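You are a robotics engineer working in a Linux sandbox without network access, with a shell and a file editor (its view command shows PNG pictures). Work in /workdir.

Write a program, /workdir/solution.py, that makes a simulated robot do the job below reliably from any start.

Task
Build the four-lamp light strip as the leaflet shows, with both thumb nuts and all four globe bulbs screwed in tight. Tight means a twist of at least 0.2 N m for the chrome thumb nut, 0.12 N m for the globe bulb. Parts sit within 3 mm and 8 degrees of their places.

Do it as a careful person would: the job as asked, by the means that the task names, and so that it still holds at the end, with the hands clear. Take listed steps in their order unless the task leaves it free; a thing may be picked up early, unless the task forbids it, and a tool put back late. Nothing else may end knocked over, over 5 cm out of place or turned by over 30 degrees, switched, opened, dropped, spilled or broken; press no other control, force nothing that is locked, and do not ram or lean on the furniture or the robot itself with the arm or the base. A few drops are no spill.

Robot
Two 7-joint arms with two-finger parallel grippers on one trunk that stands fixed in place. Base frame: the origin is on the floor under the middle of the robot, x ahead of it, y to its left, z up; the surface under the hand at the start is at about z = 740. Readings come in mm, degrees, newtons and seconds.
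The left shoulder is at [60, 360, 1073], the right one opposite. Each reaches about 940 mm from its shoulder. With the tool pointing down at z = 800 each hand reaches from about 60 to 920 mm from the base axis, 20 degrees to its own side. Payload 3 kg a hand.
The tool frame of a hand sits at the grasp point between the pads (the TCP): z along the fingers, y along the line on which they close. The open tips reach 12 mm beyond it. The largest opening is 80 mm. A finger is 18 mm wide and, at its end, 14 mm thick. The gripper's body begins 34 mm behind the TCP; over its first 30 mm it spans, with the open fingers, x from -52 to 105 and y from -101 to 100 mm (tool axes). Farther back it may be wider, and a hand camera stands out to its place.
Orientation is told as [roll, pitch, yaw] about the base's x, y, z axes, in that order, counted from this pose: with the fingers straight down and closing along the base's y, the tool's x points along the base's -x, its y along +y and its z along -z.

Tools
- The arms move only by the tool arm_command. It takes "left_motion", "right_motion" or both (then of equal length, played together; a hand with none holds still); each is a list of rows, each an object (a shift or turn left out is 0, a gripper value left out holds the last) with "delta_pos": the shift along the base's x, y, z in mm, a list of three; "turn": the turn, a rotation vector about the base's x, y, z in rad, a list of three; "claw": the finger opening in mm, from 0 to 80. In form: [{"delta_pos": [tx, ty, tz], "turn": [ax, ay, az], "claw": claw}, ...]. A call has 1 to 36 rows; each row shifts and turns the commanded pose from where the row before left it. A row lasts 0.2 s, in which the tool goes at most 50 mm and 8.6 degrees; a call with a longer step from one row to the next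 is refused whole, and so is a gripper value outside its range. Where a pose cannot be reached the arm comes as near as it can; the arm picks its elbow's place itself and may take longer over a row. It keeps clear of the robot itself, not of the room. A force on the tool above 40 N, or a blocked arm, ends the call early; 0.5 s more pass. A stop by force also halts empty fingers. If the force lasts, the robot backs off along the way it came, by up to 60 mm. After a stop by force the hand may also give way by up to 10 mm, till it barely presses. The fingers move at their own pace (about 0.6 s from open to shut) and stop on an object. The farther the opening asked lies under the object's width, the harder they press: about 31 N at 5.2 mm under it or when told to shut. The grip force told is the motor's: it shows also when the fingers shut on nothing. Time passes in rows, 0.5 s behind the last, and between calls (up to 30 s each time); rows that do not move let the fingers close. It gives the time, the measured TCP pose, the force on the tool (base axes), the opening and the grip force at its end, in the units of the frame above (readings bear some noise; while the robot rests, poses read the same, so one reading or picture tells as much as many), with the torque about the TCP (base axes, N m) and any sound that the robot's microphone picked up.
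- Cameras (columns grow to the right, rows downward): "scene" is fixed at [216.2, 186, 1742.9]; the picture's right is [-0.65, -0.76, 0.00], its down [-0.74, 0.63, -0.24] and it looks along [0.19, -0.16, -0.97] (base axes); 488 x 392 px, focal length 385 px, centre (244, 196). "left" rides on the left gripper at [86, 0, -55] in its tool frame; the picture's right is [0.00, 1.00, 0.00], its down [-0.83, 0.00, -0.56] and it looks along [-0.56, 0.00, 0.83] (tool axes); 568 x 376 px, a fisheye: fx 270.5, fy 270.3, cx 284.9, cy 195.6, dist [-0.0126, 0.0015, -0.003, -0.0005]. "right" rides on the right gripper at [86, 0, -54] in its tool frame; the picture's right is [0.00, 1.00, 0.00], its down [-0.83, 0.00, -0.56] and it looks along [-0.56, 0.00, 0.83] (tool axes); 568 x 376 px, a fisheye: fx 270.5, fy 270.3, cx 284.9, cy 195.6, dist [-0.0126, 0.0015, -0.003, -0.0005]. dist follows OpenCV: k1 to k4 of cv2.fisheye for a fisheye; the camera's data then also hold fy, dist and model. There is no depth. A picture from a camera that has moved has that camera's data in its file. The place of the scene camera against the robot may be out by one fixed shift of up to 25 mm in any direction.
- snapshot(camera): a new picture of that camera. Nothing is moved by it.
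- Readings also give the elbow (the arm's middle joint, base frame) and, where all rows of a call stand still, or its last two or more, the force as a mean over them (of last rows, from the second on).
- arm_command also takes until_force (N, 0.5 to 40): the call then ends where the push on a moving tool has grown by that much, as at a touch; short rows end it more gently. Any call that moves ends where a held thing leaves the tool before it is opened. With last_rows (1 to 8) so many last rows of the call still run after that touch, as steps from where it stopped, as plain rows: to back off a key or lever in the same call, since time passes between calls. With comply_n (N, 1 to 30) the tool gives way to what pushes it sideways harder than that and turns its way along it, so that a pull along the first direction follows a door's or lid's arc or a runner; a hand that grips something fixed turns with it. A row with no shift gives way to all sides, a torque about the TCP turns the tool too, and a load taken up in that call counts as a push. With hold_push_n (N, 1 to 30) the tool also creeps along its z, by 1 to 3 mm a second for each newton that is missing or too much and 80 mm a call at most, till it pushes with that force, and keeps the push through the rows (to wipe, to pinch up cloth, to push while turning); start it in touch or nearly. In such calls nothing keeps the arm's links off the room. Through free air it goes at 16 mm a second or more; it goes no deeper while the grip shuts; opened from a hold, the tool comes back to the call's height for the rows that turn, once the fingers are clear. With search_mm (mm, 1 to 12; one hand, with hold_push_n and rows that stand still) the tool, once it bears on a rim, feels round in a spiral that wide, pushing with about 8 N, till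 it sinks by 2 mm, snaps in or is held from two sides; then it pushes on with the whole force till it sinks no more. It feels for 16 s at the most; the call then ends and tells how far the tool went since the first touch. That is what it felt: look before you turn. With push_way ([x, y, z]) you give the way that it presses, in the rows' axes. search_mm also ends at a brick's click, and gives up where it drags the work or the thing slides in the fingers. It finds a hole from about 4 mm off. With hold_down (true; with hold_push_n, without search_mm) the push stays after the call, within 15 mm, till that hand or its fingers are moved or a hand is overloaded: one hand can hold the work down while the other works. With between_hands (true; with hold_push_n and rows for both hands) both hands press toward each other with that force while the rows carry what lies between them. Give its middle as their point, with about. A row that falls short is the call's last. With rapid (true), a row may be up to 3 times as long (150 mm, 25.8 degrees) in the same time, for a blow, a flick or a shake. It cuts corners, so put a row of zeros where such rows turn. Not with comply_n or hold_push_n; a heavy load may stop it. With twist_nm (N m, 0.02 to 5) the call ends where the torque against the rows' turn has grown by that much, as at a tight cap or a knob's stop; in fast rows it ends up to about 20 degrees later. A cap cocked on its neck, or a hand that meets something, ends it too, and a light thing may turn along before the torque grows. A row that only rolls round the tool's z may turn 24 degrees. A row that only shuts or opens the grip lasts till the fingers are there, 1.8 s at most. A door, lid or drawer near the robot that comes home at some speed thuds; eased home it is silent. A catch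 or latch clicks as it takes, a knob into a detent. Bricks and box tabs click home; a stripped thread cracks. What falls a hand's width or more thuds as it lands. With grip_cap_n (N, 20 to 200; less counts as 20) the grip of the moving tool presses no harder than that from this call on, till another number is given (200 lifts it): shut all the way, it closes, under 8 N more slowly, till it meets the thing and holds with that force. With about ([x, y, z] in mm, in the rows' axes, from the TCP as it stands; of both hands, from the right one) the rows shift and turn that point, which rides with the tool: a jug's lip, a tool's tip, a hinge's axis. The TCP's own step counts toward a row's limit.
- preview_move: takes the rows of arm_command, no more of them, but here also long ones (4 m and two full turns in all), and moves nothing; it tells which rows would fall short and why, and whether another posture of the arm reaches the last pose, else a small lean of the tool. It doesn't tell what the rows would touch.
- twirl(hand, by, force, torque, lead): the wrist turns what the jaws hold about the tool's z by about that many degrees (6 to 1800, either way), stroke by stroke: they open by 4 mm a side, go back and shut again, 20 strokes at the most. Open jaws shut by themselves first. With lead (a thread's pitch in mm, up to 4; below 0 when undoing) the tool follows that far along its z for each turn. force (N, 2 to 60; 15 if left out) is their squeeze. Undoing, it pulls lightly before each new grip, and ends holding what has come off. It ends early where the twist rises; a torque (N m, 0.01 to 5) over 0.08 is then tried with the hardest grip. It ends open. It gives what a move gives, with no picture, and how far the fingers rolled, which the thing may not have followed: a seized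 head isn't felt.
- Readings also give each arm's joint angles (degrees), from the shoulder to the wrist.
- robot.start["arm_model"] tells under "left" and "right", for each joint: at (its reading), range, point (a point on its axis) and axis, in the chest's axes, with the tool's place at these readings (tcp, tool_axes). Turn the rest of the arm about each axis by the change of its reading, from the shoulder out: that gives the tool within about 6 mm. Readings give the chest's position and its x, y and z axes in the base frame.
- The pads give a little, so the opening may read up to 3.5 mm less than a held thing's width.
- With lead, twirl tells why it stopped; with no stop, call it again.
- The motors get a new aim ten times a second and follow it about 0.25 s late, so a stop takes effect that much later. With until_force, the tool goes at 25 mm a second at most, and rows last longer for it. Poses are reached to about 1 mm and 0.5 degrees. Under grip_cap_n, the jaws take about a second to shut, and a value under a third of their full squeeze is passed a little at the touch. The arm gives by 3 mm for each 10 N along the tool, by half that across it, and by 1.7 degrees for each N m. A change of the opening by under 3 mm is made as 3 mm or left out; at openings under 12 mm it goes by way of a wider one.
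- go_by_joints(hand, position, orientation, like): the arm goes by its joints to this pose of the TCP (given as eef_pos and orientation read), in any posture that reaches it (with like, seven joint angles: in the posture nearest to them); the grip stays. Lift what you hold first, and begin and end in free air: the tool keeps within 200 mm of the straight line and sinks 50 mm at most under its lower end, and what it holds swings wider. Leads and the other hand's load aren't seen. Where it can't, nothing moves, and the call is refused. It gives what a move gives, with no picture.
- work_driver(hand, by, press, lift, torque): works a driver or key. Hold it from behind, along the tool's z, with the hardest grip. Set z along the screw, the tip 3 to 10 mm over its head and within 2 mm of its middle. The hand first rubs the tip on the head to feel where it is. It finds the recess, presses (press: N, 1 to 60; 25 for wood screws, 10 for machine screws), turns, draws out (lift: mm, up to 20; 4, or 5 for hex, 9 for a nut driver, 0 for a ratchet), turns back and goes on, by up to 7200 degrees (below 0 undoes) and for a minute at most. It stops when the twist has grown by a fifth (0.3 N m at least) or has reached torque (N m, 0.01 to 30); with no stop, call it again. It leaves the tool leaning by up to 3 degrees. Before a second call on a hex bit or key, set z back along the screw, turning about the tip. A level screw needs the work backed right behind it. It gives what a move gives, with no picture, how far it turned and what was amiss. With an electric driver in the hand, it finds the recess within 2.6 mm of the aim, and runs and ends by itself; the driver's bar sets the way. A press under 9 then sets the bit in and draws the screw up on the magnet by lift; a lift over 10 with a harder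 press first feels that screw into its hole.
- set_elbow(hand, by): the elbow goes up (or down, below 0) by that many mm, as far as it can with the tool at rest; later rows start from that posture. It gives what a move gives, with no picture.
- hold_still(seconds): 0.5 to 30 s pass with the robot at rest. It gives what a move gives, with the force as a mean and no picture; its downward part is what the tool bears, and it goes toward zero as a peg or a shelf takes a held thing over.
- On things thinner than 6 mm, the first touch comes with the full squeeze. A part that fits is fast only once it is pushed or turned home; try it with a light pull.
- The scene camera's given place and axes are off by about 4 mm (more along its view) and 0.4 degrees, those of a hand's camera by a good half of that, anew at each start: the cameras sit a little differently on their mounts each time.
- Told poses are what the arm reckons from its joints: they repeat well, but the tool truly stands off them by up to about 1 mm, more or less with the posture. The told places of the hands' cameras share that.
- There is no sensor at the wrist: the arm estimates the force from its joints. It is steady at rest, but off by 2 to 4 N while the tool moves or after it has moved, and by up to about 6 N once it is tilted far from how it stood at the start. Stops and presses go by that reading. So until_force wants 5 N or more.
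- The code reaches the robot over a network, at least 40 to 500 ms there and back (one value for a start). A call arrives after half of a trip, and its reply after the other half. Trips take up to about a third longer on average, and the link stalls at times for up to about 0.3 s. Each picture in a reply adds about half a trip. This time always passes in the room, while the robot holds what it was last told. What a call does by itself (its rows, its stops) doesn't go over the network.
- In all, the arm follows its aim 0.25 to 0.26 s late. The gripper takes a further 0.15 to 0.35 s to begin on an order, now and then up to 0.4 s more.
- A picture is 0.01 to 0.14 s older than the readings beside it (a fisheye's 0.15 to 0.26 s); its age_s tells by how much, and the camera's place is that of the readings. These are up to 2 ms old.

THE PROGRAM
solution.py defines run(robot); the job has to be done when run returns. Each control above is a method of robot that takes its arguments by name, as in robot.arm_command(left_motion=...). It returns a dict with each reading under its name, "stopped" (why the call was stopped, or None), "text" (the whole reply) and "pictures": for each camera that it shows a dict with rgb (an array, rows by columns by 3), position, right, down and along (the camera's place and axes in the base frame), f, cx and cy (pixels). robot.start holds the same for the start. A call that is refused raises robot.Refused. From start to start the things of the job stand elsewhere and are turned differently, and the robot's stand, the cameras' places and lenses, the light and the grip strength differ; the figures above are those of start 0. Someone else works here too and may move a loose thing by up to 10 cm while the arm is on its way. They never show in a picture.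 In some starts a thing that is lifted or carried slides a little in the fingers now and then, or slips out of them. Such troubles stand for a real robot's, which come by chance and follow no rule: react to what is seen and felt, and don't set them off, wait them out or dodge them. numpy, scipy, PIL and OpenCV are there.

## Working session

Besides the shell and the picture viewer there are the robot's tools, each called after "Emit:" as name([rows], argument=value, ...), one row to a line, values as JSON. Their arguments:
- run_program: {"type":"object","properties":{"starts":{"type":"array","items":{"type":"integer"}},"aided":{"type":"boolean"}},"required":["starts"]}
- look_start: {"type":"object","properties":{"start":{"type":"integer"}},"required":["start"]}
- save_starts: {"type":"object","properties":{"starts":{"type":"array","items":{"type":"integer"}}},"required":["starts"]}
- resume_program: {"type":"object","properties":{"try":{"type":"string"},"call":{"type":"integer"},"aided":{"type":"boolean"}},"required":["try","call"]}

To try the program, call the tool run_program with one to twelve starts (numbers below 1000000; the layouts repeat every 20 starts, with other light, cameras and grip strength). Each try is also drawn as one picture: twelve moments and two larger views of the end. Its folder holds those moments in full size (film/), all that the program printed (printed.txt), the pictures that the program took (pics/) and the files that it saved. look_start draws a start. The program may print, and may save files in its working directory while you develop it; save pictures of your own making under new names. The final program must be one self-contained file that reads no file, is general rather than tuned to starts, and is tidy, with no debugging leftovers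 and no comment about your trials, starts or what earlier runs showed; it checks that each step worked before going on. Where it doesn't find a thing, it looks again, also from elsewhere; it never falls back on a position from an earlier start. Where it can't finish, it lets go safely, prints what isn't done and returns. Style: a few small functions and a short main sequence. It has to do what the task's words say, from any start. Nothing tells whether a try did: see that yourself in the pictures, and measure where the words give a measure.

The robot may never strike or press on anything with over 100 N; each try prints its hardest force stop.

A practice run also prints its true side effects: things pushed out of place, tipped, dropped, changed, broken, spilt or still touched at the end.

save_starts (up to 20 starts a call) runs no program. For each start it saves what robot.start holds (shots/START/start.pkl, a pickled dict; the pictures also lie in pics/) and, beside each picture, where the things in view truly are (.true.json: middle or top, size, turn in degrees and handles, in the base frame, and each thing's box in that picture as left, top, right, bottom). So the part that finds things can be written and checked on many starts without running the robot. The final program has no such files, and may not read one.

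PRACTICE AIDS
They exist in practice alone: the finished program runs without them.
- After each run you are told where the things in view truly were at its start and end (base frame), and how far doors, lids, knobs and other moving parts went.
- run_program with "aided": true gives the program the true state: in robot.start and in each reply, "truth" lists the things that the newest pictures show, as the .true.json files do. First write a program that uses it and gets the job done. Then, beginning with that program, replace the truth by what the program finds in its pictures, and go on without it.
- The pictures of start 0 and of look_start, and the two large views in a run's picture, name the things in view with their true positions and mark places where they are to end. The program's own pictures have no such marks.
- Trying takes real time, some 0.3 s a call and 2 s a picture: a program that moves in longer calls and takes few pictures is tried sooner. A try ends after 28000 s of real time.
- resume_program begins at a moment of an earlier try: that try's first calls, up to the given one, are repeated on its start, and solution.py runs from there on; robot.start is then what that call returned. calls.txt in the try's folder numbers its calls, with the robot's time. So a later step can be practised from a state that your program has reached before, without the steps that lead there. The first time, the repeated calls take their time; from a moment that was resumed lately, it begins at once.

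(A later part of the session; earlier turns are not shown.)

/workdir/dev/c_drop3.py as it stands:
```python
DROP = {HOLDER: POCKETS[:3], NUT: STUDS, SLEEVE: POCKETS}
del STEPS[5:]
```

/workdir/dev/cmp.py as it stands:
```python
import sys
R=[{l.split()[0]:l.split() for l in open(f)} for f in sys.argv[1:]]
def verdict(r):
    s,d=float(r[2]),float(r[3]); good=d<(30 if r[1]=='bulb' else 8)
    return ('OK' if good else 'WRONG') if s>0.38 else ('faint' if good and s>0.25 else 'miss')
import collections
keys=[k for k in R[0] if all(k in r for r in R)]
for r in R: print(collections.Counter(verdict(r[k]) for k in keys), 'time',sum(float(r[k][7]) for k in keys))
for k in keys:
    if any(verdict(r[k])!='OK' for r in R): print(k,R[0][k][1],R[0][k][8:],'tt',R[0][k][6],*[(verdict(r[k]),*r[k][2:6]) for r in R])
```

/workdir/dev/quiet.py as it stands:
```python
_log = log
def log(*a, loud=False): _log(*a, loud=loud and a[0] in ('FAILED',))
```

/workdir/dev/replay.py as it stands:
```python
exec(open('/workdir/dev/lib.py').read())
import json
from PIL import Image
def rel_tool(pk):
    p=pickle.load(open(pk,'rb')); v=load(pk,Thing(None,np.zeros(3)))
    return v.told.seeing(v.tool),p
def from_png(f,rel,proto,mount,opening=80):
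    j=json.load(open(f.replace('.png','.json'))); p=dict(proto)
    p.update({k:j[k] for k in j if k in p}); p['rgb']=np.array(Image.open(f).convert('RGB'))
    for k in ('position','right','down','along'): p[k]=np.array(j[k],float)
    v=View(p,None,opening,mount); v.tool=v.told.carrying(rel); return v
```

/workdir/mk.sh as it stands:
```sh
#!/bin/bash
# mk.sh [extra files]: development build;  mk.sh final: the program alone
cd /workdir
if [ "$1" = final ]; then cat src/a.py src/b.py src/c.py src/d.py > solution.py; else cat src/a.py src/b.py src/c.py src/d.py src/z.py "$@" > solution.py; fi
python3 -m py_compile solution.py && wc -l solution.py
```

```bash
cd /workdir; for i in $(seq 30); do pgrep -f dev/reg.py >/dev/null || break; sleep 5; done; cat /tmp/reg.log; wc -l /tmp/reg_c; python3 dev/cmp.py /tmp/reg_old /tmp/reg_b /tmp/reg_c; echo; python3 dev/cmp.py /tmp/reg_c; echo "tilt differences:"; awk '{d=$6-$7; if(d<0)d=-d; e=180-$6-$7; if(e<0)e=-e; if(d>15 && !(($2=="sleeve"||$2=="spacer")&&e<15) && $2!="bulb") print}' /tmp/reg_c
```

```text
199 /tmp/reg_c
Counter({'OK': 112, 'WRONG': 2, 'faint': 2, 'miss': 2}) time 2135.0
Counter({'OK': 114, 'faint': 2, 'WRONG': 1, 'miss': 1}) time 2742.0
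Counter({'OK': 115, 'faint': 1, 'WRONG': 1, 'miss': 1}) time 3720.0
116/0 lampholder ['488.0', '101.6', '780.5'] tt 19 ('WRONG', '0.41', '9.5', '-34.3', '175') ('OK', '0.42', '0.0', '-0.2', '19') ('OK', '0.42', '0.0', '-0.2', '19')
116/1 lampholder ['488.0', '101.6', '780.5'] tt 19 ('faint', '0.34', '2.4', '-5.5', '25') ('faint', '0.38', '0.5', '0.2', '21') ('faint', '0.38', '0.5', '0.2', '21')
039_start1/136 sleeve ['403.0', '239.0', '768.0'] tt 90 ('faint', '0.28', '3.0', '-19.8', '92') ('OK', '0.46', '0.9', '-2.4', '90') ('OK', '0.46', '0.9', '-2.4', '90')
043_start6/164 sleeve ['427.0', '-115.0', '768.0'] tt 90 ('miss', '0.28', '87.6', '12.8', '89') ('OK', '0.47', '0.5', '-1.9', '91') ('OK', '0.47', '0.5', '-1.8', '91')
044_start1/141 sleeve ['437.0', '-105.0', '768.0'] tt 90 ('OK', '0.47', '0.9', '-1.8', '89') ('faint', '0.29', '1.1', '-5.2', '22') ('OK', '0.48', '0.9', '-1.6', '91')
044_start1/147 bulb ['418.0', '502.0', '764.0'] tt 85 ('WRONG', '0.83', '88.2', '-10.1', '35') ('WRONG', '0.82', '68.6', '-0.9', '86') ('WRONG', '0.82', '68.6', '-0.9', '86')
045_start9/176 bulb ['338.0', '489.0', '760.0'] tt 66 ('miss', '0.14', '248.5', '13.8', '90') ('miss', '0.09', '310.7', '30.6', '0') ('miss', '0.14', '248.5', '13.8', '90')

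Counter({'OK': 186, 'faint': 7, 'miss': 4, 'WRONG': 2}) time 6213.0
043_start6/100 thumb_nut ['430.0', '-20.0', '761.0'] tt 0 ('faint', '0.33', '1.3', '-3.8', '1')
043_start6/105 thumb_nut ['430.0', '-20.0', '761.0'] tt 0 ('faint', '0.34', '1.0', '-2.9', '0')
044_start1/147 bulb ['418.0', '502.0', '764.0'] tt 85 ('WRONG', '0.82', '68.6', '-0.9', '86')
045_start9/176 bulb ['338.0', '489.0', '760.0'] tt 66 ('miss', '0.14', '248.5', '13.8', '90')
051_start1/39 lampholder ['478.0', '-109.0', '787.0'] tt 0 ('faint', '0.38', '0.6', '-2.7', '0')
051_start1/44 bulb ['419.0', '295.0', '789.0'] tt 0 ('WRONG', '0.70', '208.0', '-30.3', '69')
051_start1/80 thumb_nut ['441.0', '-27.0', '763.0'] tt 148 ('miss', '0.15', '230.7', '24.9', '144')
051_start2/109 thumb_nut ['391.0', '499.0', '749.0'] tt 180 ('miss', '0.24', '1.1', '8.4', '0')
051_start3/73 thumb_nut ['443.0', '-24.0', '764.0'] tt 90 ('faint', '0.32', '5.2', '-1.2', '90')
051_start6/103 sleeve ['353.0', '-1.0', '768.0'] tt 90 ('miss', '0.26', '9.1', '-4.9', '20')
051_start6/38 lampholder ['512.0', '-102.0', '772.0'] tt 114 ('faint', '0.31', '0.3', '-1.1', '111')
051_start6/83 thumb_nut ['476.0', '140.0', '788.0'] tt 0 ('faint', '0.35', '0.2', '-5.5', '180')
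116/1 lampholder ['488.0', '101.6', '780.5'] tt 19 ('faint', '0.38', '0.5', '0.2', '21')
tilt differences:
043_start2/108 cover 0.48 3.6 -3.1 1 180 41 562.0 56.0 762.0
043_start2/84 cover 0.44 1.5 -3.5 1 180 36 562.0 50.0 762.0
051_start2/109 thumb_nut 0.24 1.1 8.4 0 180 21 391.0 499.0 749.0
051_start6/103 sleeve 0.26 9.1 -4.9 20 90 14 353.0 -1.0 768.0
051_start6/83 thumb_nut 0.35 0.2 -5.5 180 0 16 476.0 140.0 788.0
```

```bash
cd /workdir; cat > dev/e_raise.py <<'EOF'
_run_once = run
def run(robot):
    _run_once(robot)
    raise SystemError('practice build: not to be submitted')
EOF
./mk.sh dev/c_drop3.py dev/e_drop3.py dev/quiet.py dev/e_raise.py
```

```text
1278 solution.py
```

Emit:
run_program(starts=[1,6,3,7], aided=true)

```text
start 1: the program crashed; ended at 2251 s after 930 calls; force stops 0; side effects: none; picture: runs/053_start1/film.png
truly, at the start (base frame, mm): porcelain lampholder middle [333.0, 220.0, 775.0], turned -90.0 degrees; brass lamp sleeve middle [397.0, 222.0, 764.0], turned -90.0 degrees; porcelain lampholder middle [333.0, 155.0, 775.0], turned -90.0 degrees; brass lamp sleeve middle [397.0, 155.0, 764.0], turned -90.0 degrees; porcelain lampholder middle [333.0, -55.0, 775.0], turned -90.0 degrees; brass lamp sleeve middle [397.0, -55.0, 764.0], turned -90.0 degrees; porcelain lampholder middle [333.0, -120.0, 775.0], turned -90.0 degrees; brass lamp sleeve middle [397.0, -122.0, 764.0], turned -90.0 degrees; black spacer middle [333.0, 85.0, 762.0], turned -90.0 degrees; black spacer middle [333.0, 15.0, 762.0], turned -90.0 degrees; chrome lamp cover middle [573.0, 50.0, 762.0], turned -90.0 degrees; chrome thumb nut middle [397.0, 85.0, 761.0], turned -90.0 degrees; chrome thumb nut middle [397.0, 15.0, 761.0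], turned -90.0 degrees; globe bulb middle [335.0, 295.0, 789.0], turned -90.0 degrees; globe bulb middle [419.0, 295.0, 789.0], turned -90.0 degrees; globe bulb middle [335.0, -195.0, 789.0], turned -90.0 degrees
truly, at the end (base frame, mm): porcelain lampholder middle [484.0, 207.0, 779.0], turned -180.0 degrees; brass lamp sleeve middle [398.0, 222.0, 764.0], turned -88.0 degrees; porcelain lampholder middle [484.0, 102.0, 779.0], turned 180.0 degrees; brass lamp sleeve middle [484.0, 102.0, 791.0], turned 168.0 degrees; porcelain lampholder middle [485.0, -3.0, 779.0], turned 89.0 degrees; brass lamp sleeve middle [486.0, -4.0, 791.0], turned -149.0 degrees; porcelain lampholder middle [486.0, -108.0, 779.0], turned -90.0 degrees; brass lamp sleeve middle [471.0, 380.0, 756.0], turned -125.0 degrees; chrome lamp cover middle [485.0, 49.0, 768.0], turned -90.0 degrees; chrome thumb nut middle [485.0, 155.0, 794.0], turned -100.0 degrees; chrome thumb nut middle [485.0, -55.0, 794.0], turned -55.0 degrees; globe bulb middle [386.0, 500.0, 760.0], turned -90.0 degrees; globe bulb middle [419.0, 295.0, 789.0], turned -90.0 degrees; globe bulb middle [447.0, 480.0, 760.0], turned -90.0 degrees; globe bulb middle [425.0, 580.0, 760.0], turned -90.0 degrees; red pajama shorts middle [739.0, 460.0, 773.0], its own corners (two of the hem, then the upper outer ends) [[693.0, 471.0, 741.0], [702.0, 341.0, 741.0], [807.0, 342.0, 746.0], [832.0, 490.0, 742.0]], the middle of its top edge [759.0, 385.0, 741.0], 18% lying open
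2245 FAILED there is no room to put a sleeve down
Traceback (most recent call last):
  File "solution.py", line 1278, in run
    raise SystemError('practice build: not to be submitted')
SystemError: practice build: not to be submitted

start 6: the program crashed; ended at 1536 s after 715 calls; force stops 0; side effects: none; picture: runs/053_start6/film.png
truly, at the start (base frame, mm): porcelain lampholder middle [333.0, 220.0, 775.0], turned -90.0 degrees; brass lamp sleeve middle [397.0, 222.0, 764.0], turned -90.0 degrees; porcelain lampholder middle [333.0, 155.0, 775.0], turned -90.0 degrees; brass lamp sleeve middle [397.0, 155.0, 764.0], turned -90.0 degrees; porcelain lampholder middle [333.0, -55.0, 775.0], turned -90.0 degrees; brass lamp sleeve middle [397.0, -55.0, 764.0], turned -90.0 degrees; porcelain lampholder middle [333.0, -120.0, 775.0], turned -90.0 degrees; brass lamp sleeve middle [397.0, -122.0, 764.0], turned -90.0 degrees; black spacer middle [333.0, 85.0, 762.0], turned -90.0 degrees; black spacer middle [333.0, 15.0, 762.0], turned -90.0 degrees; chrome lamp cover middle [573.0, 50.0, 762.0], turned -90.0 degrees; chrome thumb nut middle [397.0, 85.0, 761.0], turned -90.0 degrees; chrome thumb nut middle [397.0, 15.0, 761.0], turned -90.0 degrees; globe bulb middle [335.0, 295.0, 789.0], turned -90.0 degrees; globe bulb middle [419.0, 295.0, 789.0], turned -90.0 degrees; globe bulb middle [335.0, -195.0, 789.0], turned -90.0 degrees
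truly, at the end (base frame, mm): porcelain lampholder middle [484.0, 208.0, 779.0], turned -179.0 degrees; brass lamp sleeve middle [484.0, 208.0, 791.0], turned -69.0 degrees; porcelain lampholder middle [485.0, 103.0, 779.0], turned 0.0 degrees; brass lamp sleeve middle [484.0, 103.0, 791.0], turned 143.0 degrees; porcelain lampholder middle [484.0, -2.0, 779.0], turned -89.0 degrees; brass lamp sleeve middle [483.0, -2.0, 791.0], turned -103.0 degrees; porcelain lampholder middle [484.0, -108.0, 779.0], turned 0.0 degrees; brass lamp sleeve middle [483.0, -108.0, 791.0], turned 113.0 degrees; chrome lamp cover middle [484.0, 50.0, 768.0], turned -90.0 degrees; chrome thumb nut middle [484.0, 155.0, 794.0], turned 21.0 degrees; chrome thumb nut middle [484.0, -55.0, 794.0], turned -43.0 degrees; globe bulb middle [335.0, 295.0, 789.0], turned -90.0 degrees; globe bulb middle [419.0, 295.0, 789.0], turned -90.0 degrees; globe bulb middle [335.0, -195.0, 789.0], turned -90.0 degrees; globe bulb middle [419.0, -195.0, 789.0], turned -90.0 degrees; lamp parts board middle [455.0, 50.0, 755.0], turned -90.0 degrees
Traceback (most recent call last):
  File "solution.py", line 1278, in run
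    raise SystemError('practice build: not to be submitted')
SystemError: practice build: not to be submitted

start 3: the program crashed; ended at 1725 s after 796 calls; force stops 1, the hardest at 40 N; side effects: none; picture: runs/053_start3/film.png
truly, at the start (base frame, mm): porcelain lampholder middle [333.0, 220.0, 775.0], turned -90.0 degrees; brass lamp sleeve middle [397.0, 222.0, 764.0], turned -90.0 degrees; porcelain lampholder middle [333.0, 155.0, 775.0], turned -90.0 degrees; brass lamp sleeve middle [397.0, 155.0, 764.0], turned -90.0 degrees; porcelain lampholder middle [333.0, -55.0, 775.0], turned -90.0 degrees; brass lamp sleeve middle [397.0, -55.0, 764.0], turned -90.0 degrees; porcelain lampholder middle [333.0, -120.0, 775.0], turned -90.0 degrees; brass lamp sleeve middle [397.0, -122.0, 764.0], turned -90.0 degrees; black spacer middle [333.0, 85.0, 762.0], turned -90.0 degrees; black spacer middle [333.0, 15.0, 762.0], turned -90.0 degrees; chrome lamp cover middle [573.0, 50.0, 762.0], turned -90.0 degrees; chrome thumb nut middle [397.0, 85.0, 761.0], turned -90.0 degrees; chrome thumb nut middle [397.0, 15.0, 761.0], turned -90.0 degrees; globe bulb middle [335.0, 295.0, 789.0], turned -90.0 degrees; globe bulb middle [419.0, 295.0, 789.0], turned -90.0 degrees; globe bulb middle [335.0, -195.0, 789.0], turned -90.0 degrees
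truly, at the end (base frame, mm): porcelain lampholder middle [486.0, 207.0, 779.0], turned 180.0 degrees; brass lamp sleeve middle [397.0, 222.0, 764.0], turned -90.0 degrees; porcelain lampholder middle [486.0, 102.0, 779.0], turned -90.0 degrees; brass lamp sleeve middle [397.0, 155.0, 764.0], turned -90.0 degrees; porcelain lampholder middle [485.0, -3.0, 779.0], turned 91.0 degrees; brass lamp sleeve middle [397.0, -55.0, 764.0], turned -90.0 degrees; porcelain lampholder middle [485.0, -109.0, 779.0], turned 180.0 degrees; brass lamp sleeve middle [397.0, -122.0, 764.0], turned -90.0 degrees; chrome lamp cover middle [486.0, 49.0, 768.0], turned -90.0 degrees; chrome thumb nut middle [435.0, 115.0, 763.0], turned -66.0 degrees; chrome thumb nut middle [485.0, -55.0, 794.0], turned -68.0 degrees; globe bulb middle [335.0, 295.0, 789.0], turned -90.0 degrees; globe bulb middle [419.0, 295.0, 789.0], turned -90.0 degrees; globe bulb middle [335.0, -195.0, 789.0], turned -90.0 degrees; globe bulb middle [419.0, -195.0, 789.0], turned -90.0 degrees; lamp back pan middle [485.0, 50.0, 772.0], turned -90.0 degrees
1700 FAILED a thumb nut doesn't go into its place
Traceback (most recent call last):
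  File "solution.py", line 1278, in run
    raise SystemError('practice build: not to be submitted')
SystemError: practice build: not to be submitted

start 7: the program crashed; ended at 2034 s after 893 calls; force stops 2, the hardest at 42 N; side effects: none; picture: runs/053_start7/film.png
truly, at the start (base frame, mm): porcelain lampholder middle [333.0, 220.0, 775.0], turned -90.0 degrees; brass lamp sleeve middle [397.0, 222.0, 764.0], turned -90.0 degrees; porcelain lampholder middle [333.0, 155.0, 775.0], turned -90.0 degrees; brass lamp sleeve middle [397.0, 155.0, 764.0], turned -90.0 degrees; porcelain lampholder middle [333.0, -55.0, 775.0], turned -90.0 degrees; brass lamp sleeve middle [397.0, -55.0, 764.0], turned -90.0 degrees; porcelain lampholder middle [333.0, -120.0, 775.0], turned -90.0 degrees; brass lamp sleeve middle [397.0, -122.0, 764.0], turned -90.0 degrees; black spacer middle [333.0, 85.0, 762.0], turned -90.0 degrees; black spacer middle [333.0, 15.0, 762.0], turned -90.0 degrees; chrome lamp cover middle [573.0, 50.0, 762.0], turned -90.0 degrees; chrome thumb nut middle [397.0, 85.0, 761.0], turned -90.0 degrees; chrome thumb nut middle [397.0, 15.0, 761.0], turned -90.0 degrees; globe bulb middle [335.0, 295.0, 789.0], turned -90.0 degrees; globe bulb middle [419.0, 295.0, 789.0], turned -90.0 degrees; globe bulb middle [335.0, -195.0, 789.0], turned -90.0 degrees
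truly, at the end (base frame, mm): porcelain lampholder middle [486.0, 207.0, 779.0], turned 180.0 degrees; brass lamp sleeve middle [397.0, 222.0, 764.0], turned -90.0 degrees; porcelain lampholder middle [485.0, 102.0, 779.0], turned 91.0 degrees; brass lamp sleeve middle [397.0, 155.0, 764.0], turned -90.0 degrees; porcelain lampholder middle [485.0, -3.0, 779.0], turned -89.0 degrees; brass lamp sleeve middle [396.0, -56.0, 764.0], turned -89.0 degrees; porcelain lampholder middle [485.0, -108.0, 779.0], turned -1.0 degrees; brass lamp sleeve middle [397.0, -123.0, 764.0], turned -90.0 degrees; chrome lamp cover middle [485.0, 49.0, 768.0], turned -90.0 degrees; chrome thumb nut middle [397.0, 85.0, 761.0], turned -90.0 degrees; chrome thumb nut middle [391.0, 400.0, 752.0], turned -125.0 degrees; globe bulb middle [335.0, 295.0, 789.0], turned -90.0 degrees; globe bulb middle [419.0, 295.0, 789.0], turned -90.0 degrees; globe bulb middle [335.0, -195.0, 789.0], turned -90.0 degrees; globe bulb middle [384.0, 501.0, 760.0], turned -90.0 degrees; lamp parts board middle [455.0, 50.0, 755.0], turned -90.0 degrees
2009 FAILED a thumb nut doesn't go into its place
Traceback (most recent call last):
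  File "solution.py", line 1278, in run
    raise SystemError('practice build: not to be submitted')
SystemError: practice build: not to be submitted
```

```bash
cd /workdir; for s in 1 3 7; do echo == $s; grep -E "FOUND|DROP|FAIL|WAY|ASIDE|DONE|hold |handiest|reply|lower.*False" runs/053_start$s/log.txt | awk '/DONE cover/{p=1} p' | sed -E 's/foot [0-9.]+ yaw [-0-9.]+ //; s/stopped in row.*//; s/array//g; s/ +/ /g' | cut -c1-165 | (if [ $s = 1 ]; then awk '/DONE thumb nut 105/{p=1} p'; else cat; fi) | head -95; done
```

```text
== 1
1377.7 DONE thumb nut 105.0 real 346s
1384.0 handiest 14 (([397.5 , -55.61, 770.87]), ([30., 0., 0.]), 52) 9.3
1398.4 hold 32.1 [-0.02 -0. 21.03]
1398.4 handiest 19 (([485.38, -4.55, 798.9 ]), ([44.11, 0. , 0. ]), 45) 9.1
1405.3 DROPPED sleeve across 0.97 [483.15 -5.86 837.9 ]
1418.0 FOUND AGAIN sleeve [381.6 -49.65 750.87] yaw -179.78 tilt 0.0 TRUE [381.0, -49.0, 764.0] tilt 0
1436.4 handiest 11 (([381.73, -49.56, 770.87]), ([-15., 0., 0.]), 52) 12.8
1450.7 hold 32.3 [ 0.48 0. 20.73]
1450.7 handiest 4 (([485.57, -4.79, 798.6 ]), ([-45.09, 0. , 0. ]), 45) 8.8
1462.2 lower 796.1 False [486.4 -5.1 798.6] F [ 0.4 -0.8 -1.6] 
1466.1 DONE sleeve -52.5 real 105s
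1470.9 handiest 14 (([397.83, 154.22, 770.87]), ([30., 0., 0.]), 52) 9.3
1485.9 hold 32.2 [-0.51 -0. 20.23]
1485.9 handiest 18 (([484.72, 100.87, 798.1 ]), ([30.45, -0.2 , 0. ]), 45) 8.3
1492.5 DROPPED sleeve across 0.92 [477.44 105.32 837.1 ]
1504.7 FOUND AGAIN sleeve [362.44 203.2 766.63] yaw -120.67 tilt 90.5 mid [372.71 208.71 766.52] TRUE [372.0, 209.0, 768.0] tilt 90
1524.4 IN THE WAY bulb [335.96 294.18 750.87] yaw 0.49 tilt 0.0
1524.4 handiest 12 (([335.96, 294.18, 800.87]), ([0., 0., 0.]), 68) 21.8
1543.1 hold 49.6 [-0.45 -0.09 49.43]
1554.8 lower 763.1 False [398.9 499.2 769.7] F [ 0. 0. -1.8] 
1612.0 FOUND AGAIN bulb [351.6 499.47 744.9 ] yaw 0.00 tilt 68.0 mid [386.27 499.47 758.91] TRUE [386.0, 500.0, 760.0] tilt 66
1612.0 SET ASIDE
1617.6 handiest 0 (([379.65, 212.7 , 766.44]), ([-151.84, 0. , 0. ]), 48) 8.3
1637.0 hold 31.4 [-19.26 0. 0.87]
1670.9 FOUND AGAIN sleeve [438.06 582.86 738.87] yaw -100.86 tilt 0.0 TRUE [437.0, 582.0, 752.0] tilt 0
1670.9 SET ASIDE
1699.5 handiest 13 (([438.44, 583.13, 758.87]), ([15., 0., 0.]), 52) 22.9
1715.4 hold 30.9 [ 0.65 -0. 20.14]
1715.4 handiest 8 (([486.02, 99.84, 798. ]), ([-34.58, 0. , 0. ]), 45) 8.2
1732.9 lower 796.0 False [484.9 100.8 798.1] F [-0.8 -0.6 -2.1] 
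1736.8 DONE sleeve 52.5 real 336s
1741.5 handiest 4 (([ 397.64, -123.04, 770.87]), ([-120., 0., 0.]), 52) 4.9
1759.1 hold 32.1 [ 0.5 -0. 20.33]
1759.1 handiest 0 (([ 486.1 , -109.63, 798.2 ]), ([-30.67, -0.1 , 0. ]), 45) 7.3
1767.4 DROPPED sleeve across 0.95 [ 481.31 -110.34 837.2 ]
1780.0 FOUND AGAIN sleeve [ 378.12 -142.23 766.51] yaw 139.31 tilt 91.2 mid [ 388.9 -146.65 766.26] TRUE [389.0, -146.0, 768.0] tilt 90
1798.7 IN THE WAY bulb [ 419.6 -195.86 750.87] yaw 0.06 tilt 0.0
1798.7 handiest 12 (([ 419.6 , -195.86, 800.87]), ([0., 0., 0.]), 68) 10.8
1816.5 hold 49.6 [-0.52 -0. 49.43]
1838.8 lower 763.0 False [438.8 579.9 769.6] F [-0.5 -0.9 -1.8] 
1893.1 FOUND AGAIN bulb [390.49 580.17 745.25] yaw 0.00 tilt 68.0 mid [425.16 580.17 759.26] TRUE [386.0, 500.0, 760.0] tilt 66
1893.1 SET ASIDE
1900.3 IN THE WAY bulb [ 335.62 -195.68 750.87] yaw 0.55 tilt 0.0
1900.3 handiest 12 (([ 335.62, -195.68, 800.87]), ([0., 0., 0.]), 68) 21.9
1917.1 hold 49.6 [ 0.11 0.09 49.43]
1937.9 lower 762.6 False [461.3 480. 768.8] F [0.6 1.6 0.4] 
1994.3 FOUND AGAIN bulb [414.54 477.98 741.89] yaw 2.50 tilt 64.0 mid [448.12 479.44 758.29] TRUE [447.0, 480.0, 760.0] tilt 66
1994.3 SET ASIDE
2002.4 handiest 18 (([ 388.9 , -146.58, 766.26]), ([67.82, 0. , 0. ]), np.float64(35.3)) 5.5
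2018.7 hold 22.5 [-0.1 11.65 1.14]
2060.2 FOUND AGAIN sleeve [480.07 372.5 753.48] yaw 11.06 tilt 90.4 mid [470.64 379.33 753.4 ] TRUE [470.0, 379.0, 756.0] tilt 90
2060.2 SET ASIDE
2088.2 handiest 18 (([468.99, 379.56, 753.4 ]), ([-125.73, 0. , 0. ]), np.float64(35.3)) 20.4
2106.7 hold 22.8 [-0.02 11.65 0.4 ]
2133.0 FOUND AGAIN sleeve [479.62 374.29 753.38] yaw 41.85 tilt 90.1 mid [470.08 380.97 753.35] TRUE [469.0, 381.0, 756.0] tilt 90
2133.0 SET ASIDE
2153.6 handiest 18 (([469.54, 381.32, 753.35]), ([-124.83, 0. , 0. ]), np.float64(35.3)) 22.3
2172.1 hold 22.8 [-0.28 11.65 0.35]
2198.6 FOUND AGAIN sleeve [461.72 387.25 753.48] yaw -101.44 tilt 89.8 mid [471.24 380.53 753.52] TRUE [470.0, 381.0, 756.0] tilt 90
2198.6 SET ASIDE
2226.3 handiest 21 (([470.86, 380.53, 753.52]), ([-125.14, 0. , 0. ]), np.float64(35.3)) 21.6
2244.6 hold 22.8 [ -0.04 -11.65 0.28]
2244.6 FAILED there is no room to put a sleeve down
== 3
 674.6 DONE cover 0.0 real 45s
 674.6 handiest 14 (([396.37, 14.81, 766.45]), ([30., 0., 0.]), 43) 11.3
 688.8 hold 23.4 [ 0.07 -0. 14.95]
 688.8 handiest 16 (([484.22, -55.2 , 799.4 ]), ([ 0.54, -0. , 0. ]), 36) 7.6
 694.0 DROPPED thumb nut across 0.96 [480.36 -52.14 826.4 ]
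 703.7 FOUND AGAIN thumb nut [423.47 -50.14 763.37] yaw 174.16 tilt 90.1 mid [432.14 -53.02 763.36] TRUE [433.0, -54.0, 764.0] tilt 90
 703.7 handiest 17 (([422.21, -53.93, 765.08]), ([-18.37, 0. , 0. ]), 39) 1.8
 730.7 hold 22.4 [0.16 0. 2.33]
 767.6 FOUND AGAIN thumb nut [420.8 501.07 750.02] yaw 36.14 tilt 90.1 mid [411.77 499.67 750.01] TRUE [411.0, 499.0, 752.0] tilt 90
 767.6 SET ASIDE
 767.6 handiest 0 (([405.98, 498.77, 751.74]), ([8.84, 0. , 0. ]), 39) 74.3
 802.3 hold 22.4 [-15.05 0. 2.52]
 823.1 FOUND AGAIN thumb nut [419.3 502.17 739.45] yaw -0.38 tilt 0.0 TRUE [420.0, 502.0, 749.0] tilt 0
 823.1 SET ASIDE
 823.1 handiest 12 (([419.3 , 502.17, 754.45]), ([0., 0., 0.]), 43) 80.6
 860.0 FOUND AGAIN thumb nut [506.78 493.55 739.45] yaw -1.03 tilt 0.0 TRUE [507.0, 494.0, 749.0] tilt 0
 860.0 handiest 12 (([506.78, 493.55, 754.45]), ([0., 0., 0.]), 43) 73.1
 894.1 hold 23.8 [-0.01 -0. 15.46]
 894.1 handiest 18 (([483.26, -55.31, 799.9 ]), ([ 0.85, -0.2 , 0. ]), 36) 7.5
 909.2 lower 798.1 False [485.4 -56. 806.4] F [-1.3 -1.1 -0.3] 
 910.7 lower 798.1 False [484.5 -55.6 800. ] F [-1.3 -0.4 0.2] 
 910.7 DONE thumb nut -105.0 real 288s
 913.9 handiest 10 (([396.52, 84.57, 766.45]), ([-30., 0., 0.]), 43) 11.4
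 925.6 hold 23.4 [ 0.42 -0. 15.35]
 925.6 handiest 20 (([485.08, 154.37, 799.8 ]), ([-0.43, -0.2 , 0. ]), 36) 7.2
 931.4 DROPPED thumb nut across 0.87 [473.84 145.57 822.8 ]
 940.9 FOUND AGAIN thumb nut [433.8 109.31 769.64] yaw -101.42 tilt 144.2 mid [434.64 114.59 762.22] TRUE [435.0, 116.0, 763.0] tilt 141
 940.9 handiest 0 (([435.18, 117.97, 765.29]), ([-99.06, 0. , 0. ]), 39) -5.1
 965.1 lower 765.3 False [431.8 117.3 790.1] F [-0.5 -0.7 1.8] 
 977.9 FOUND AGAIN thumb nut [433.99 109.65 770.17] yaw -96.42 tilt 144.7 mid [434.53 114.9 762.71] TRUE [435.0, 116.0, 763.0] tilt 141
 977.9 handiest 2 (([438.85, 117.85, 765.8 ]), ([-95.84, 0. , 0. ]), 39) -5.6
1001.7 lower 765.8 False [437. 117.4 790.9] F [-1.1 -1.1 3.1] 
1014.4 FOUND AGAIN thumb nut [434.02 109.6 770.38] yaw -91.67 tilt 144.6 mid [434.3 114.88 762.93] TRUE [435.0, 116.0, 763.0] tilt 141
1014.4 handiest 0 (([434.49, 118.27, 766.01]), ([-93.05, 0. , 0. ]), 39) -7.7
1046.2 FOUND AGAIN thumb nut [434.17 109.58 769.72] yaw -91.23 tilt 144.9 mid [434.41 114.82 762.24] TRUE [435.0, 116.0, 763.0] tilt 141
1046.2 handiest 0 (([434.57, 118.19, 765.33]), ([-92.7, 0. , 0. ]), 39) -7.7
1070.3 lower 765.3 False [436.3 116.4 790.5] F [-1.4 -0.2 3.1] 
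1083.3 FOUND AGAIN thumb nut [434.11 109.74 770.47] yaw -91.14 tilt 145.0 mid [434.33 114.97 762.98] TRUE [435.0, 116.0, 763.0] tilt 141
1083.3 handiest 0 (([434.48, 118.33, 766.08]), ([-92.47, 0. , 0. ]), 39) -7.7
1109.1 lower 766.1 False [431.8 117.9 790. ] F [-0.8 0.3 1.8] 
1122.0 FOUND AGAIN thumb nut [434.08 109.63 769.98] yaw -96.74 tilt 144.7 mid [434.65 114.87 762.51] TRUE [435.0, 116.0, 763.0] tilt 141
1122.0 handiest 0 (([435.01, 118.24, 765.61]), ([-96.13, 0. , 0. ]), 39) -7.8
1147.3 lower 765.6 False [432.7 117. 790.2] F [-0.3 -0.8 1.3] 
1160.1 FOUND AGAIN thumb nut [434.12 109.54 770.18] yaw -91.43 tilt 144.9 mid [434.37 114.8 762.7 ] TRUE [435.0, 116.0, 763.0] tilt 141
1160.1 handiest 0 (([434.53, 118.17, 765.79]), ([-92.7, 0. , 0. ]), 39) -7.9
1185.8 lower 765.8 False [431.9 117.2 789.8] F [-1.9 -0.7 1.9] 
1198.8 FOUND AGAIN thumb nut [433.96 109.64 770.47] yaw -97.16 tilt 144.5 mid [434.57 114.91 763.03] TRUE [435.0, 116.0, 763.0] tilt 141
1198.8 handiest 0 (([434.96, 118.28, 766.12]), ([-96.62, 0. , 0. ]), 39) -7.8
1225.5 lower 766.1 False [431.7 117.7 790.1] F [-1.5 -1.1 2.4] 
1238.5 FOUND AGAIN thumb nut [433.99 109.78 770.33] yaw -102.66 tilt 144.8 mid [434.96 114.95 762.85] TRUE [435.0, 116.0, 763.0] tilt 141
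1238.5 handiest 2 (([439.51, 117.53, 765.94]), ([-100.6, 0. , 0. ]), 39) -7.7
1265.3 lower 765.9 False [435.9 115. 790.9] F [-0.4 -0.2 1.9] 
1277.9 FOUND AGAIN thumb nut [433.89 109.58 770. ] yaw -97.34 tilt 145.1 mid [434.51 114.78 762.51] TRUE [435.0, 116.0, 763.0] tilt 141
1277.9 handiest 0 (([434.92, 118.11, 765.61]), ([-96.87, 0. , 0. ]), 39) -7.8
1304.8 lower 765.6 False [432.7 116.4 790.3] F [-1.8 -0.7 1.1] 
1317.6 FOUND AGAIN thumb nut [434.15 109.48 769.72] yaw -91.64 tilt 145.1 mid [434.42 114.7 762.22] TRUE [435.0, 116.0, 763.0] tilt 141
1317.6 handiest 2 (([438.59, 117.84, 765.32]), ([-92.95, 0. , 0. ]), 39) -7.9
1345.4 lower 765.3 False [435.8 117.1 790.5] F [-1.4 0.1 1.4] 
1358.3 FOUND AGAIN thumb nut [434. 109.6 770.71] yaw -86.46 tilt 145.2 mid [433.87 114.81 763.2 ] TRUE [435.0, 116.0, 763.0] tilt 141
1358.3 handiest 0 (([433.78, 118.15, 766.29]), ([-88.51, 0. , 0. ]), 39) -8.0
1385.7 lower 766.3 False [433.2 117.9 790. ] F [-2.1 -0.8 1.5] 
1398.5 FOUND AGAIN thumb nut [434.3 109.64 770.11] yaw -91.74 tilt 144.9 mid [434.58 114.89 762.63] TRUE [435.0, 116.0, 763.0] tilt 141
1398.5 handiest 2 (([438.75, 118.04, 765.72]), ([-93.02, 0. , 0. ]), 39) -7.8
1426.0 lower 765.7 False [435.6 117.3 790.4] F [-1.7 -1.7 1.6] 
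1439.6 FOUND AGAIN thumb nut [434. 109.53 769.9 ] yaw -86.73 tilt 145.3 mid [433.91 114.73 762.38] TRUE [435.0, 116.0, 763.0] tilt 141
1439.6 handiest 2 (([437.86, 118.13, 765.48]), ([-89.05, 0. , 0. ]), 39) -7.9
1467.3 lower 765.5 False [436.2 115.3 790.7] F [-0.5 -1.5 2.2] 
1480.1 FOUND AGAIN thumb nut [433.87 109.78 770.53] yaw -96.85 tilt 144.8 mid [434.45 115.02 763.06] TRUE [435.0, 116.0, 763.0] tilt 141
1480.1 handiest 2 (([438.79, 117.94, 766.16]), ([-96.22, 0. , 0. ]), 39) -7.7
1507.1 lower 766.2 False [436. 117.5 790.7] F [-2.2 0.3 2.1] 
1520.7 FOUND AGAIN thumb nut [434.03 109.68 770.11] yaw -97.11 tilt 144.7 mid [434.63 114.92 762.65] TRUE [435.0, 116.0, 763.0] tilt 141
1520.7 handiest 0 (([435.02, 118.28, 765.74]), ([-96.58, 0. , 0. ]), 39) -7.9
1548.2 lower 765.7 False [432.1 117.5 789.8] F [-1.2 0.1 1.8] 
1561.2 FOUND AGAIN thumb nut [434.26 109.43 770.11] yaw -97.46 tilt 144.7 mid [434.9 114.68 762.65] TRUE [435.0, 116.0, 763.0] tilt 141
1587.2 handiest 1 (([431.33, 118.53, 765.75]), ([-96.92, 0. , 0. ]), 39) -7.9
1599.2 lower 765.7 False [432.3 117.7 790. ] F [-2.1 -1.1 1.2] 
1612.3 FOUND AGAIN thumb nut [434.12 109.54 770.2 ] yaw -91.60 tilt 144.8 mid [434.39 114.81 762.73] TRUE [435.0, 116.0, 763.0] tilt 141
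1612.3 handiest 0 (([434.57, 118.19, 765.82]), ([-92.94, 0. , 0. ]), 39) -8.0
1642.3 lower 765.8 False [436.4 118.1 791. ] F [-1.8 -1.6 2. ] 
1656.8 FOUND AGAIN thumb nut [434.01 109.57 770.44] yaw -101.74 tilt 144.9 mid [434.89 114.75 762.96] TRUE [435.0, 116.0, 763.0] tilt 141
1656.8 handiest 0 (([435.45, 118.08, 766.05]), ([-99.63, 0. , 0. ]), 39) -7.8
1686.9 lower 766.0 False [432.4 116.2 789.9] F [-1.6 -1.4 1.8] 
1700.0 FOUND AGAIN thumb nut [434.11 109.66 770.43] yaw -91.12 tilt 144.8 mid [434.35 114.92 762.96] TRUE [435.0, 115.0, 763.0] tilt 141
1700.0 FAILED a thumb nut doesn't go into its place
== 7
 822.5 DONE cover 0.0 real 46s
 822.5 handiest 14 (([397.16, 14.96, 766.11]), ([30., 0., 0.]), 43) 11.2
 837.5 hold 23.4 [-0.31 0. 15.09]
 837.5 handiest 16 (([484.88, -55.69, 799.2 ]), ([-0.04, -0. , -0. ]), 36) 7.5
 842.8 DROPPED thumb nut across 0.88 [474.71 -47.62 826.2 ]
 852.5 FOUND AGAIN thumb nut [419.25 -31.99 762.32] yaw 165.61 tilt 90.3 mid [422.25 -40.63 762.26] TRUE [421.0, -41.0, 764.0] tilt 90
 852.5 handiest 18 (([422.25, -40.63, 763.95]), ([19.17, 0. , 0. ]), np.float64(30.282940074409836)) 2.9
 881.9 hold 18.7 [-0.47 9.14 2.64]
 900.3 lower 753.1 False [388.8 400.4 752.8] F [ 1.6 -2.1 1.7] 
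 916.8 FOUND AGAIN thumb nut [397.63 395.08 749.35] yaw -43.98 tilt 90.1 mid [390.25 400.47 749.34] TRUE [389.0, 401.0, 752.0] tilt 90
 916.8 SET ASIDE
 947.4 handiest 18 (([390.25, 400.47, 751.07]), ([-126.17, 0. , 0. ]), np.float64(30.282940074409836)) 19.4
 963.7 hold 18.7 [-1.11 9.14 3.15]
 986.2 FOUND AGAIN thumb nut [400.05 395.6 749.09] yaw -8.31 tilt 90.2 mid [392.59 400.89 749.05] TRUE [391.0, 401.0, 752.0] tilt 90
 986.2 SET ASIDE
 986.2 handiest 18 (([392.59, 400.89, 750.77]), ([-125.32, 0. , 0. ]), np.float64(30.282940074409836)) 21.3
1018.8 hold 18.7 [-0.03 9.14 3.45]
1041.0 FOUND AGAIN thumb nut [399.36 395.28 749.56] yaw 83.47 tilt 89.9 mid [392.01 400.72 749.57] TRUE [391.0, 401.0, 752.0] tilt 90
1041.0 SET ASIDE
1041.0 handiest 18 (([392.01, 400.72, 751.29]), ([-126.52, 0. , 0. ]), np.float64(30.282940074409836)) 20.0
1075.4 hold 19.1 [0.28 9.14 2.73]
1081.8 lower 753.1 False [390.2 399.4 752.3] F [0.8 1.2 2.7] 
1098.3 FOUND AGAIN thumb nut [399.7 395.41 749.68] yaw 113.89 tilt 90.0 mid [392.28 400.74 749.68] TRUE [391.0, 401.0, 752.0] tilt 90
1098.3 SET ASIDE
1098.3 handiest 18 (([392.28, 400.74, 751.41]), ([-125.7, 0. , 0. ]), np.float64(30.282940074409836)) 21.1
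1132.7 hold 18.7 [-0.31 9.14 2.72]
1155.1 FOUND AGAIN thumb nut [399.69 395.5 749.42] yaw 115.62 tilt 89.8 mid [392.17 400.71 749.44] TRUE [391.0, 401.0, 752.0] tilt 90
1155.1 SET ASIDE
1184.9 handiest 18 (([392.17, 400.71, 751.14]), ([-124.73, 0. , 0. ]), np.float64(30.282940074409836)) 21.9
1200.3 lower 751.1 False [391.1 400. 752.5] F [ 0.3 -0.6 2.8] 
1202.3 hold 18.7 [-0.37 9.14 4.56]
1224.4 FOUND AGAIN thumb nut [398.91 396.09 749.48] yaw 129.21 tilt 89.8 mid [391.56 401.52 749.51] TRUE [390.0, 402.0, 752.0] tilt 90
1224.4 SET ASIDE
1224.4 handiest 18 (([391.56, 401.52, 751.21]), ([-126.46, 0. , 0. ]), np.float64(30.282940074409836)) 20.3
1257.6 lower 751.2 False [390. 399.5 752.5] F [ 1.7 -0.6 3.4] 
1259.7 hold 18.7 [0.62 9.14 4.69]
1282.0 FOUND AGAIN thumb nut [399.1 395.32 748.73] yaw 174.26 tilt 89.8 mid [392.23 401.34 748.76] TRUE [391.0, 402.0, 752.0] tilt 90
1282.0 SET ASIDE
1282.0 handiest 18 (([392.23, 401.34, 750.46]), ([-131.24, 0. , 0. ]), np.float64(30.282940074409836)) 13.8
1316.4 lower 750.5 False [390. 399.5 752.3] F [ 0. -0.9 3.7] 
1318.5 hold 18.7 [0.23 9.14 5.24]
1340.7 FOUND AGAIN thumb nut [399.97 395.44 749.85] yaw -46.79 tilt 90.3 mid [392.56 400.79 749.8 ] TRUE [392.0, 401.0, 752.0] tilt 90
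1340.7 SET ASIDE
1368.5 handiest 18 (([392.56, 400.79, 751.5 ]), ([-125.81, 0. , 0. ]), np.float64(30.282940074409836)) 21.2
1384.6 hold 19.1 [-0.17 9.14 2.6 ]
1407.1 FOUND AGAIN thumb nut [399.67 394.77 748.94] yaw 10.77 tilt 90.1 mid [392.24 400.1 748.92] TRUE [391.0, 401.0, 752.0] tilt 90
1407.1 SET ASIDE
1407.1 handiest 18 (([392.24, 400.1 , 750.64]), ([-125.69, 0. , 0. ]), np.float64(30.282940074409836)) 20.2
1441.1 hold 18.7 [0.32 9.14 3.78]
1463.3 FOUND AGAIN thumb nut [400.03 396.81 748.72] yaw 103.28 tilt 90.0 mid [392.49 401.96 748.72] TRUE [391.0, 402.0, 752.0] tilt 90
1463.3 SET ASIDE
1463.3 handiest 18 (([392.49, 401.96, 750.45]), ([-124.36, 0. , 0. ]), np.float64(30.282940074409836)) 22.8
1497.0 reply [390.3 400. 752.5] 18.7 
1498.2 hold 18.7 [0.53 9.14 3.77]
1520.4 FOUND AGAIN thumb nut [399.68 395.92 749.63] yaw 146.16 tilt 89.8 mid [392.41 401.46 749.66] TRUE [391.0, 402.0, 752.0] tilt 90
1520.4 SET ASIDE
1550.1 handiest 18 (([392.41, 401.46, 751.36]), ([-127.28, 0. , 0. ]), np.float64(30.282940074409836)) 19.8
1565.9 lower 751.4 False [391. 400.9 752.5] F [ 0.9 -0.4 1.7] 
1567.9 hold 18.7 [0.15 9.14 3.64]
1590.0 FOUND AGAIN thumb nut [398.24 394.43 749.58] yaw -52.64 tilt 90.0 mid [390.83 399.77 749.58] TRUE [390.0, 400.0, 752.0] tilt 90
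1590.0 SET ASIDE
1590.0 handiest 18 (([390.83, 399.77, 751.3 ]), ([-125.79, 0. , 0. ]), np.float64(30.282940074409836)) 19.8
1625.7 hold 18.7 [0.06 9.14 2.92]
1648.0 FOUND AGAIN thumb nut [399.57 394.72 749.56] yaw 18.43 tilt 90.0 mid [392.26 400.2 749.56] TRUE [391.0, 401.0, 752.0] tilt 90
1648.0 SET ASIDE
1648.0 handiest 18 (([392.26, 400.2 , 751.29]), ([-126.85, 0. , 0. ]), np.float64(30.282940074409836)) 19.5
1683.0 reply [390.9 399.2 752.5] 18.7 
1684.0 hold 18.7 [0.12 9.14 3.04]
1706.1 FOUND AGAIN thumb nut [399.72 395.71 749.13] yaw 87.90 tilt 90.0 mid [392.16 400.84 749.14] TRUE [391.0, 401.0, 752.0] tilt 90
1706.1 SET ASIDE
1735.2 handiest 18 (([392.16, 400.84, 750.86]), ([-124.2, 0. , 0. ]), np.float64(30.282940074409836)) 22.5
1750.4 lower 750.9 False [390.7 399.3 752.3] F [2.7 1.5 5.1] 
1752.5 hold 18.7 [-0.12 9.14 4.86]
1774.5 FOUND AGAIN thumb nut [399.82 394.83 749.73] yaw -144.23 tilt 90.0 mid [393. 400.91 749.74] TRUE [392.0, 401.0, 752.0] tilt 90
1774.5 SET ASIDE
1774.5 handiest 18 (([393. , 400.91, 751.46]), ([-131.72, 0. , 0. ]), np.float64(30.282940074409836)) 13.1
1809.0 hold 18.7 [0.1 9.14 3.06]
1831.3 FOUND AGAIN thumb nut [399.01 394.09 749.09] yaw 118.41 tilt 89.8 mid [391.69 399.57 749.12] TRUE [390.0, 400.0, 752.0] tilt 90
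1831.3 SET ASIDE
1831.3 handiest 18 (([391.69, 399.57, 750.82]), ([-126.82, 0. , 0. ]), np.float64(30.282940074409836)) 18.6
1863.6 hold 18.7 [0.55 9.14 3.48]
1885.6 FOUND AGAIN thumb nut [400.01 395.05 750.19] yaw 179.21 tilt 89.9 mid [393.31 401.27 750.2 ] TRUE [392.0, 401.0, 752.0] tilt 90
1885.6 SET ASIDE
1913.9 handiest 18 (([393.31, 401.27, 751.92]), ([-132.87, 0. , 0. ]), np.float64(30.282940074409836)) 12.0
1930.2 hold 18.7 [0.35 9.14 2.1 ]
1952.4 FOUND AGAIN thumb nut [397.44 394.67 749.68] yaw 122.20 tilt 89.7 mid [390.13 400.16 749.72] TRUE [389.0, 400.0, 752.0] tilt 90
1952.4 SET ASIDE
1952.4 handiest 18 (([390.13, 400.16, 751.41]), ([-126.88, 0. , 0. ]), np.float64(30.282940074409836)) 18.5
1986.4 hold 18.7 [-0.08 9.14 2.78]
2008.8 FOUND AGAIN thumb nut [399.81 394.69 749.72] yaw -56.36 tilt 90.0 mid [392.41 400.07 749.71] TRUE [391.0, 400.0, 752.0] tilt 90
2008.8 SET ASIDE
2008.8 FAILED a thumb nut doesn't go into its place
```

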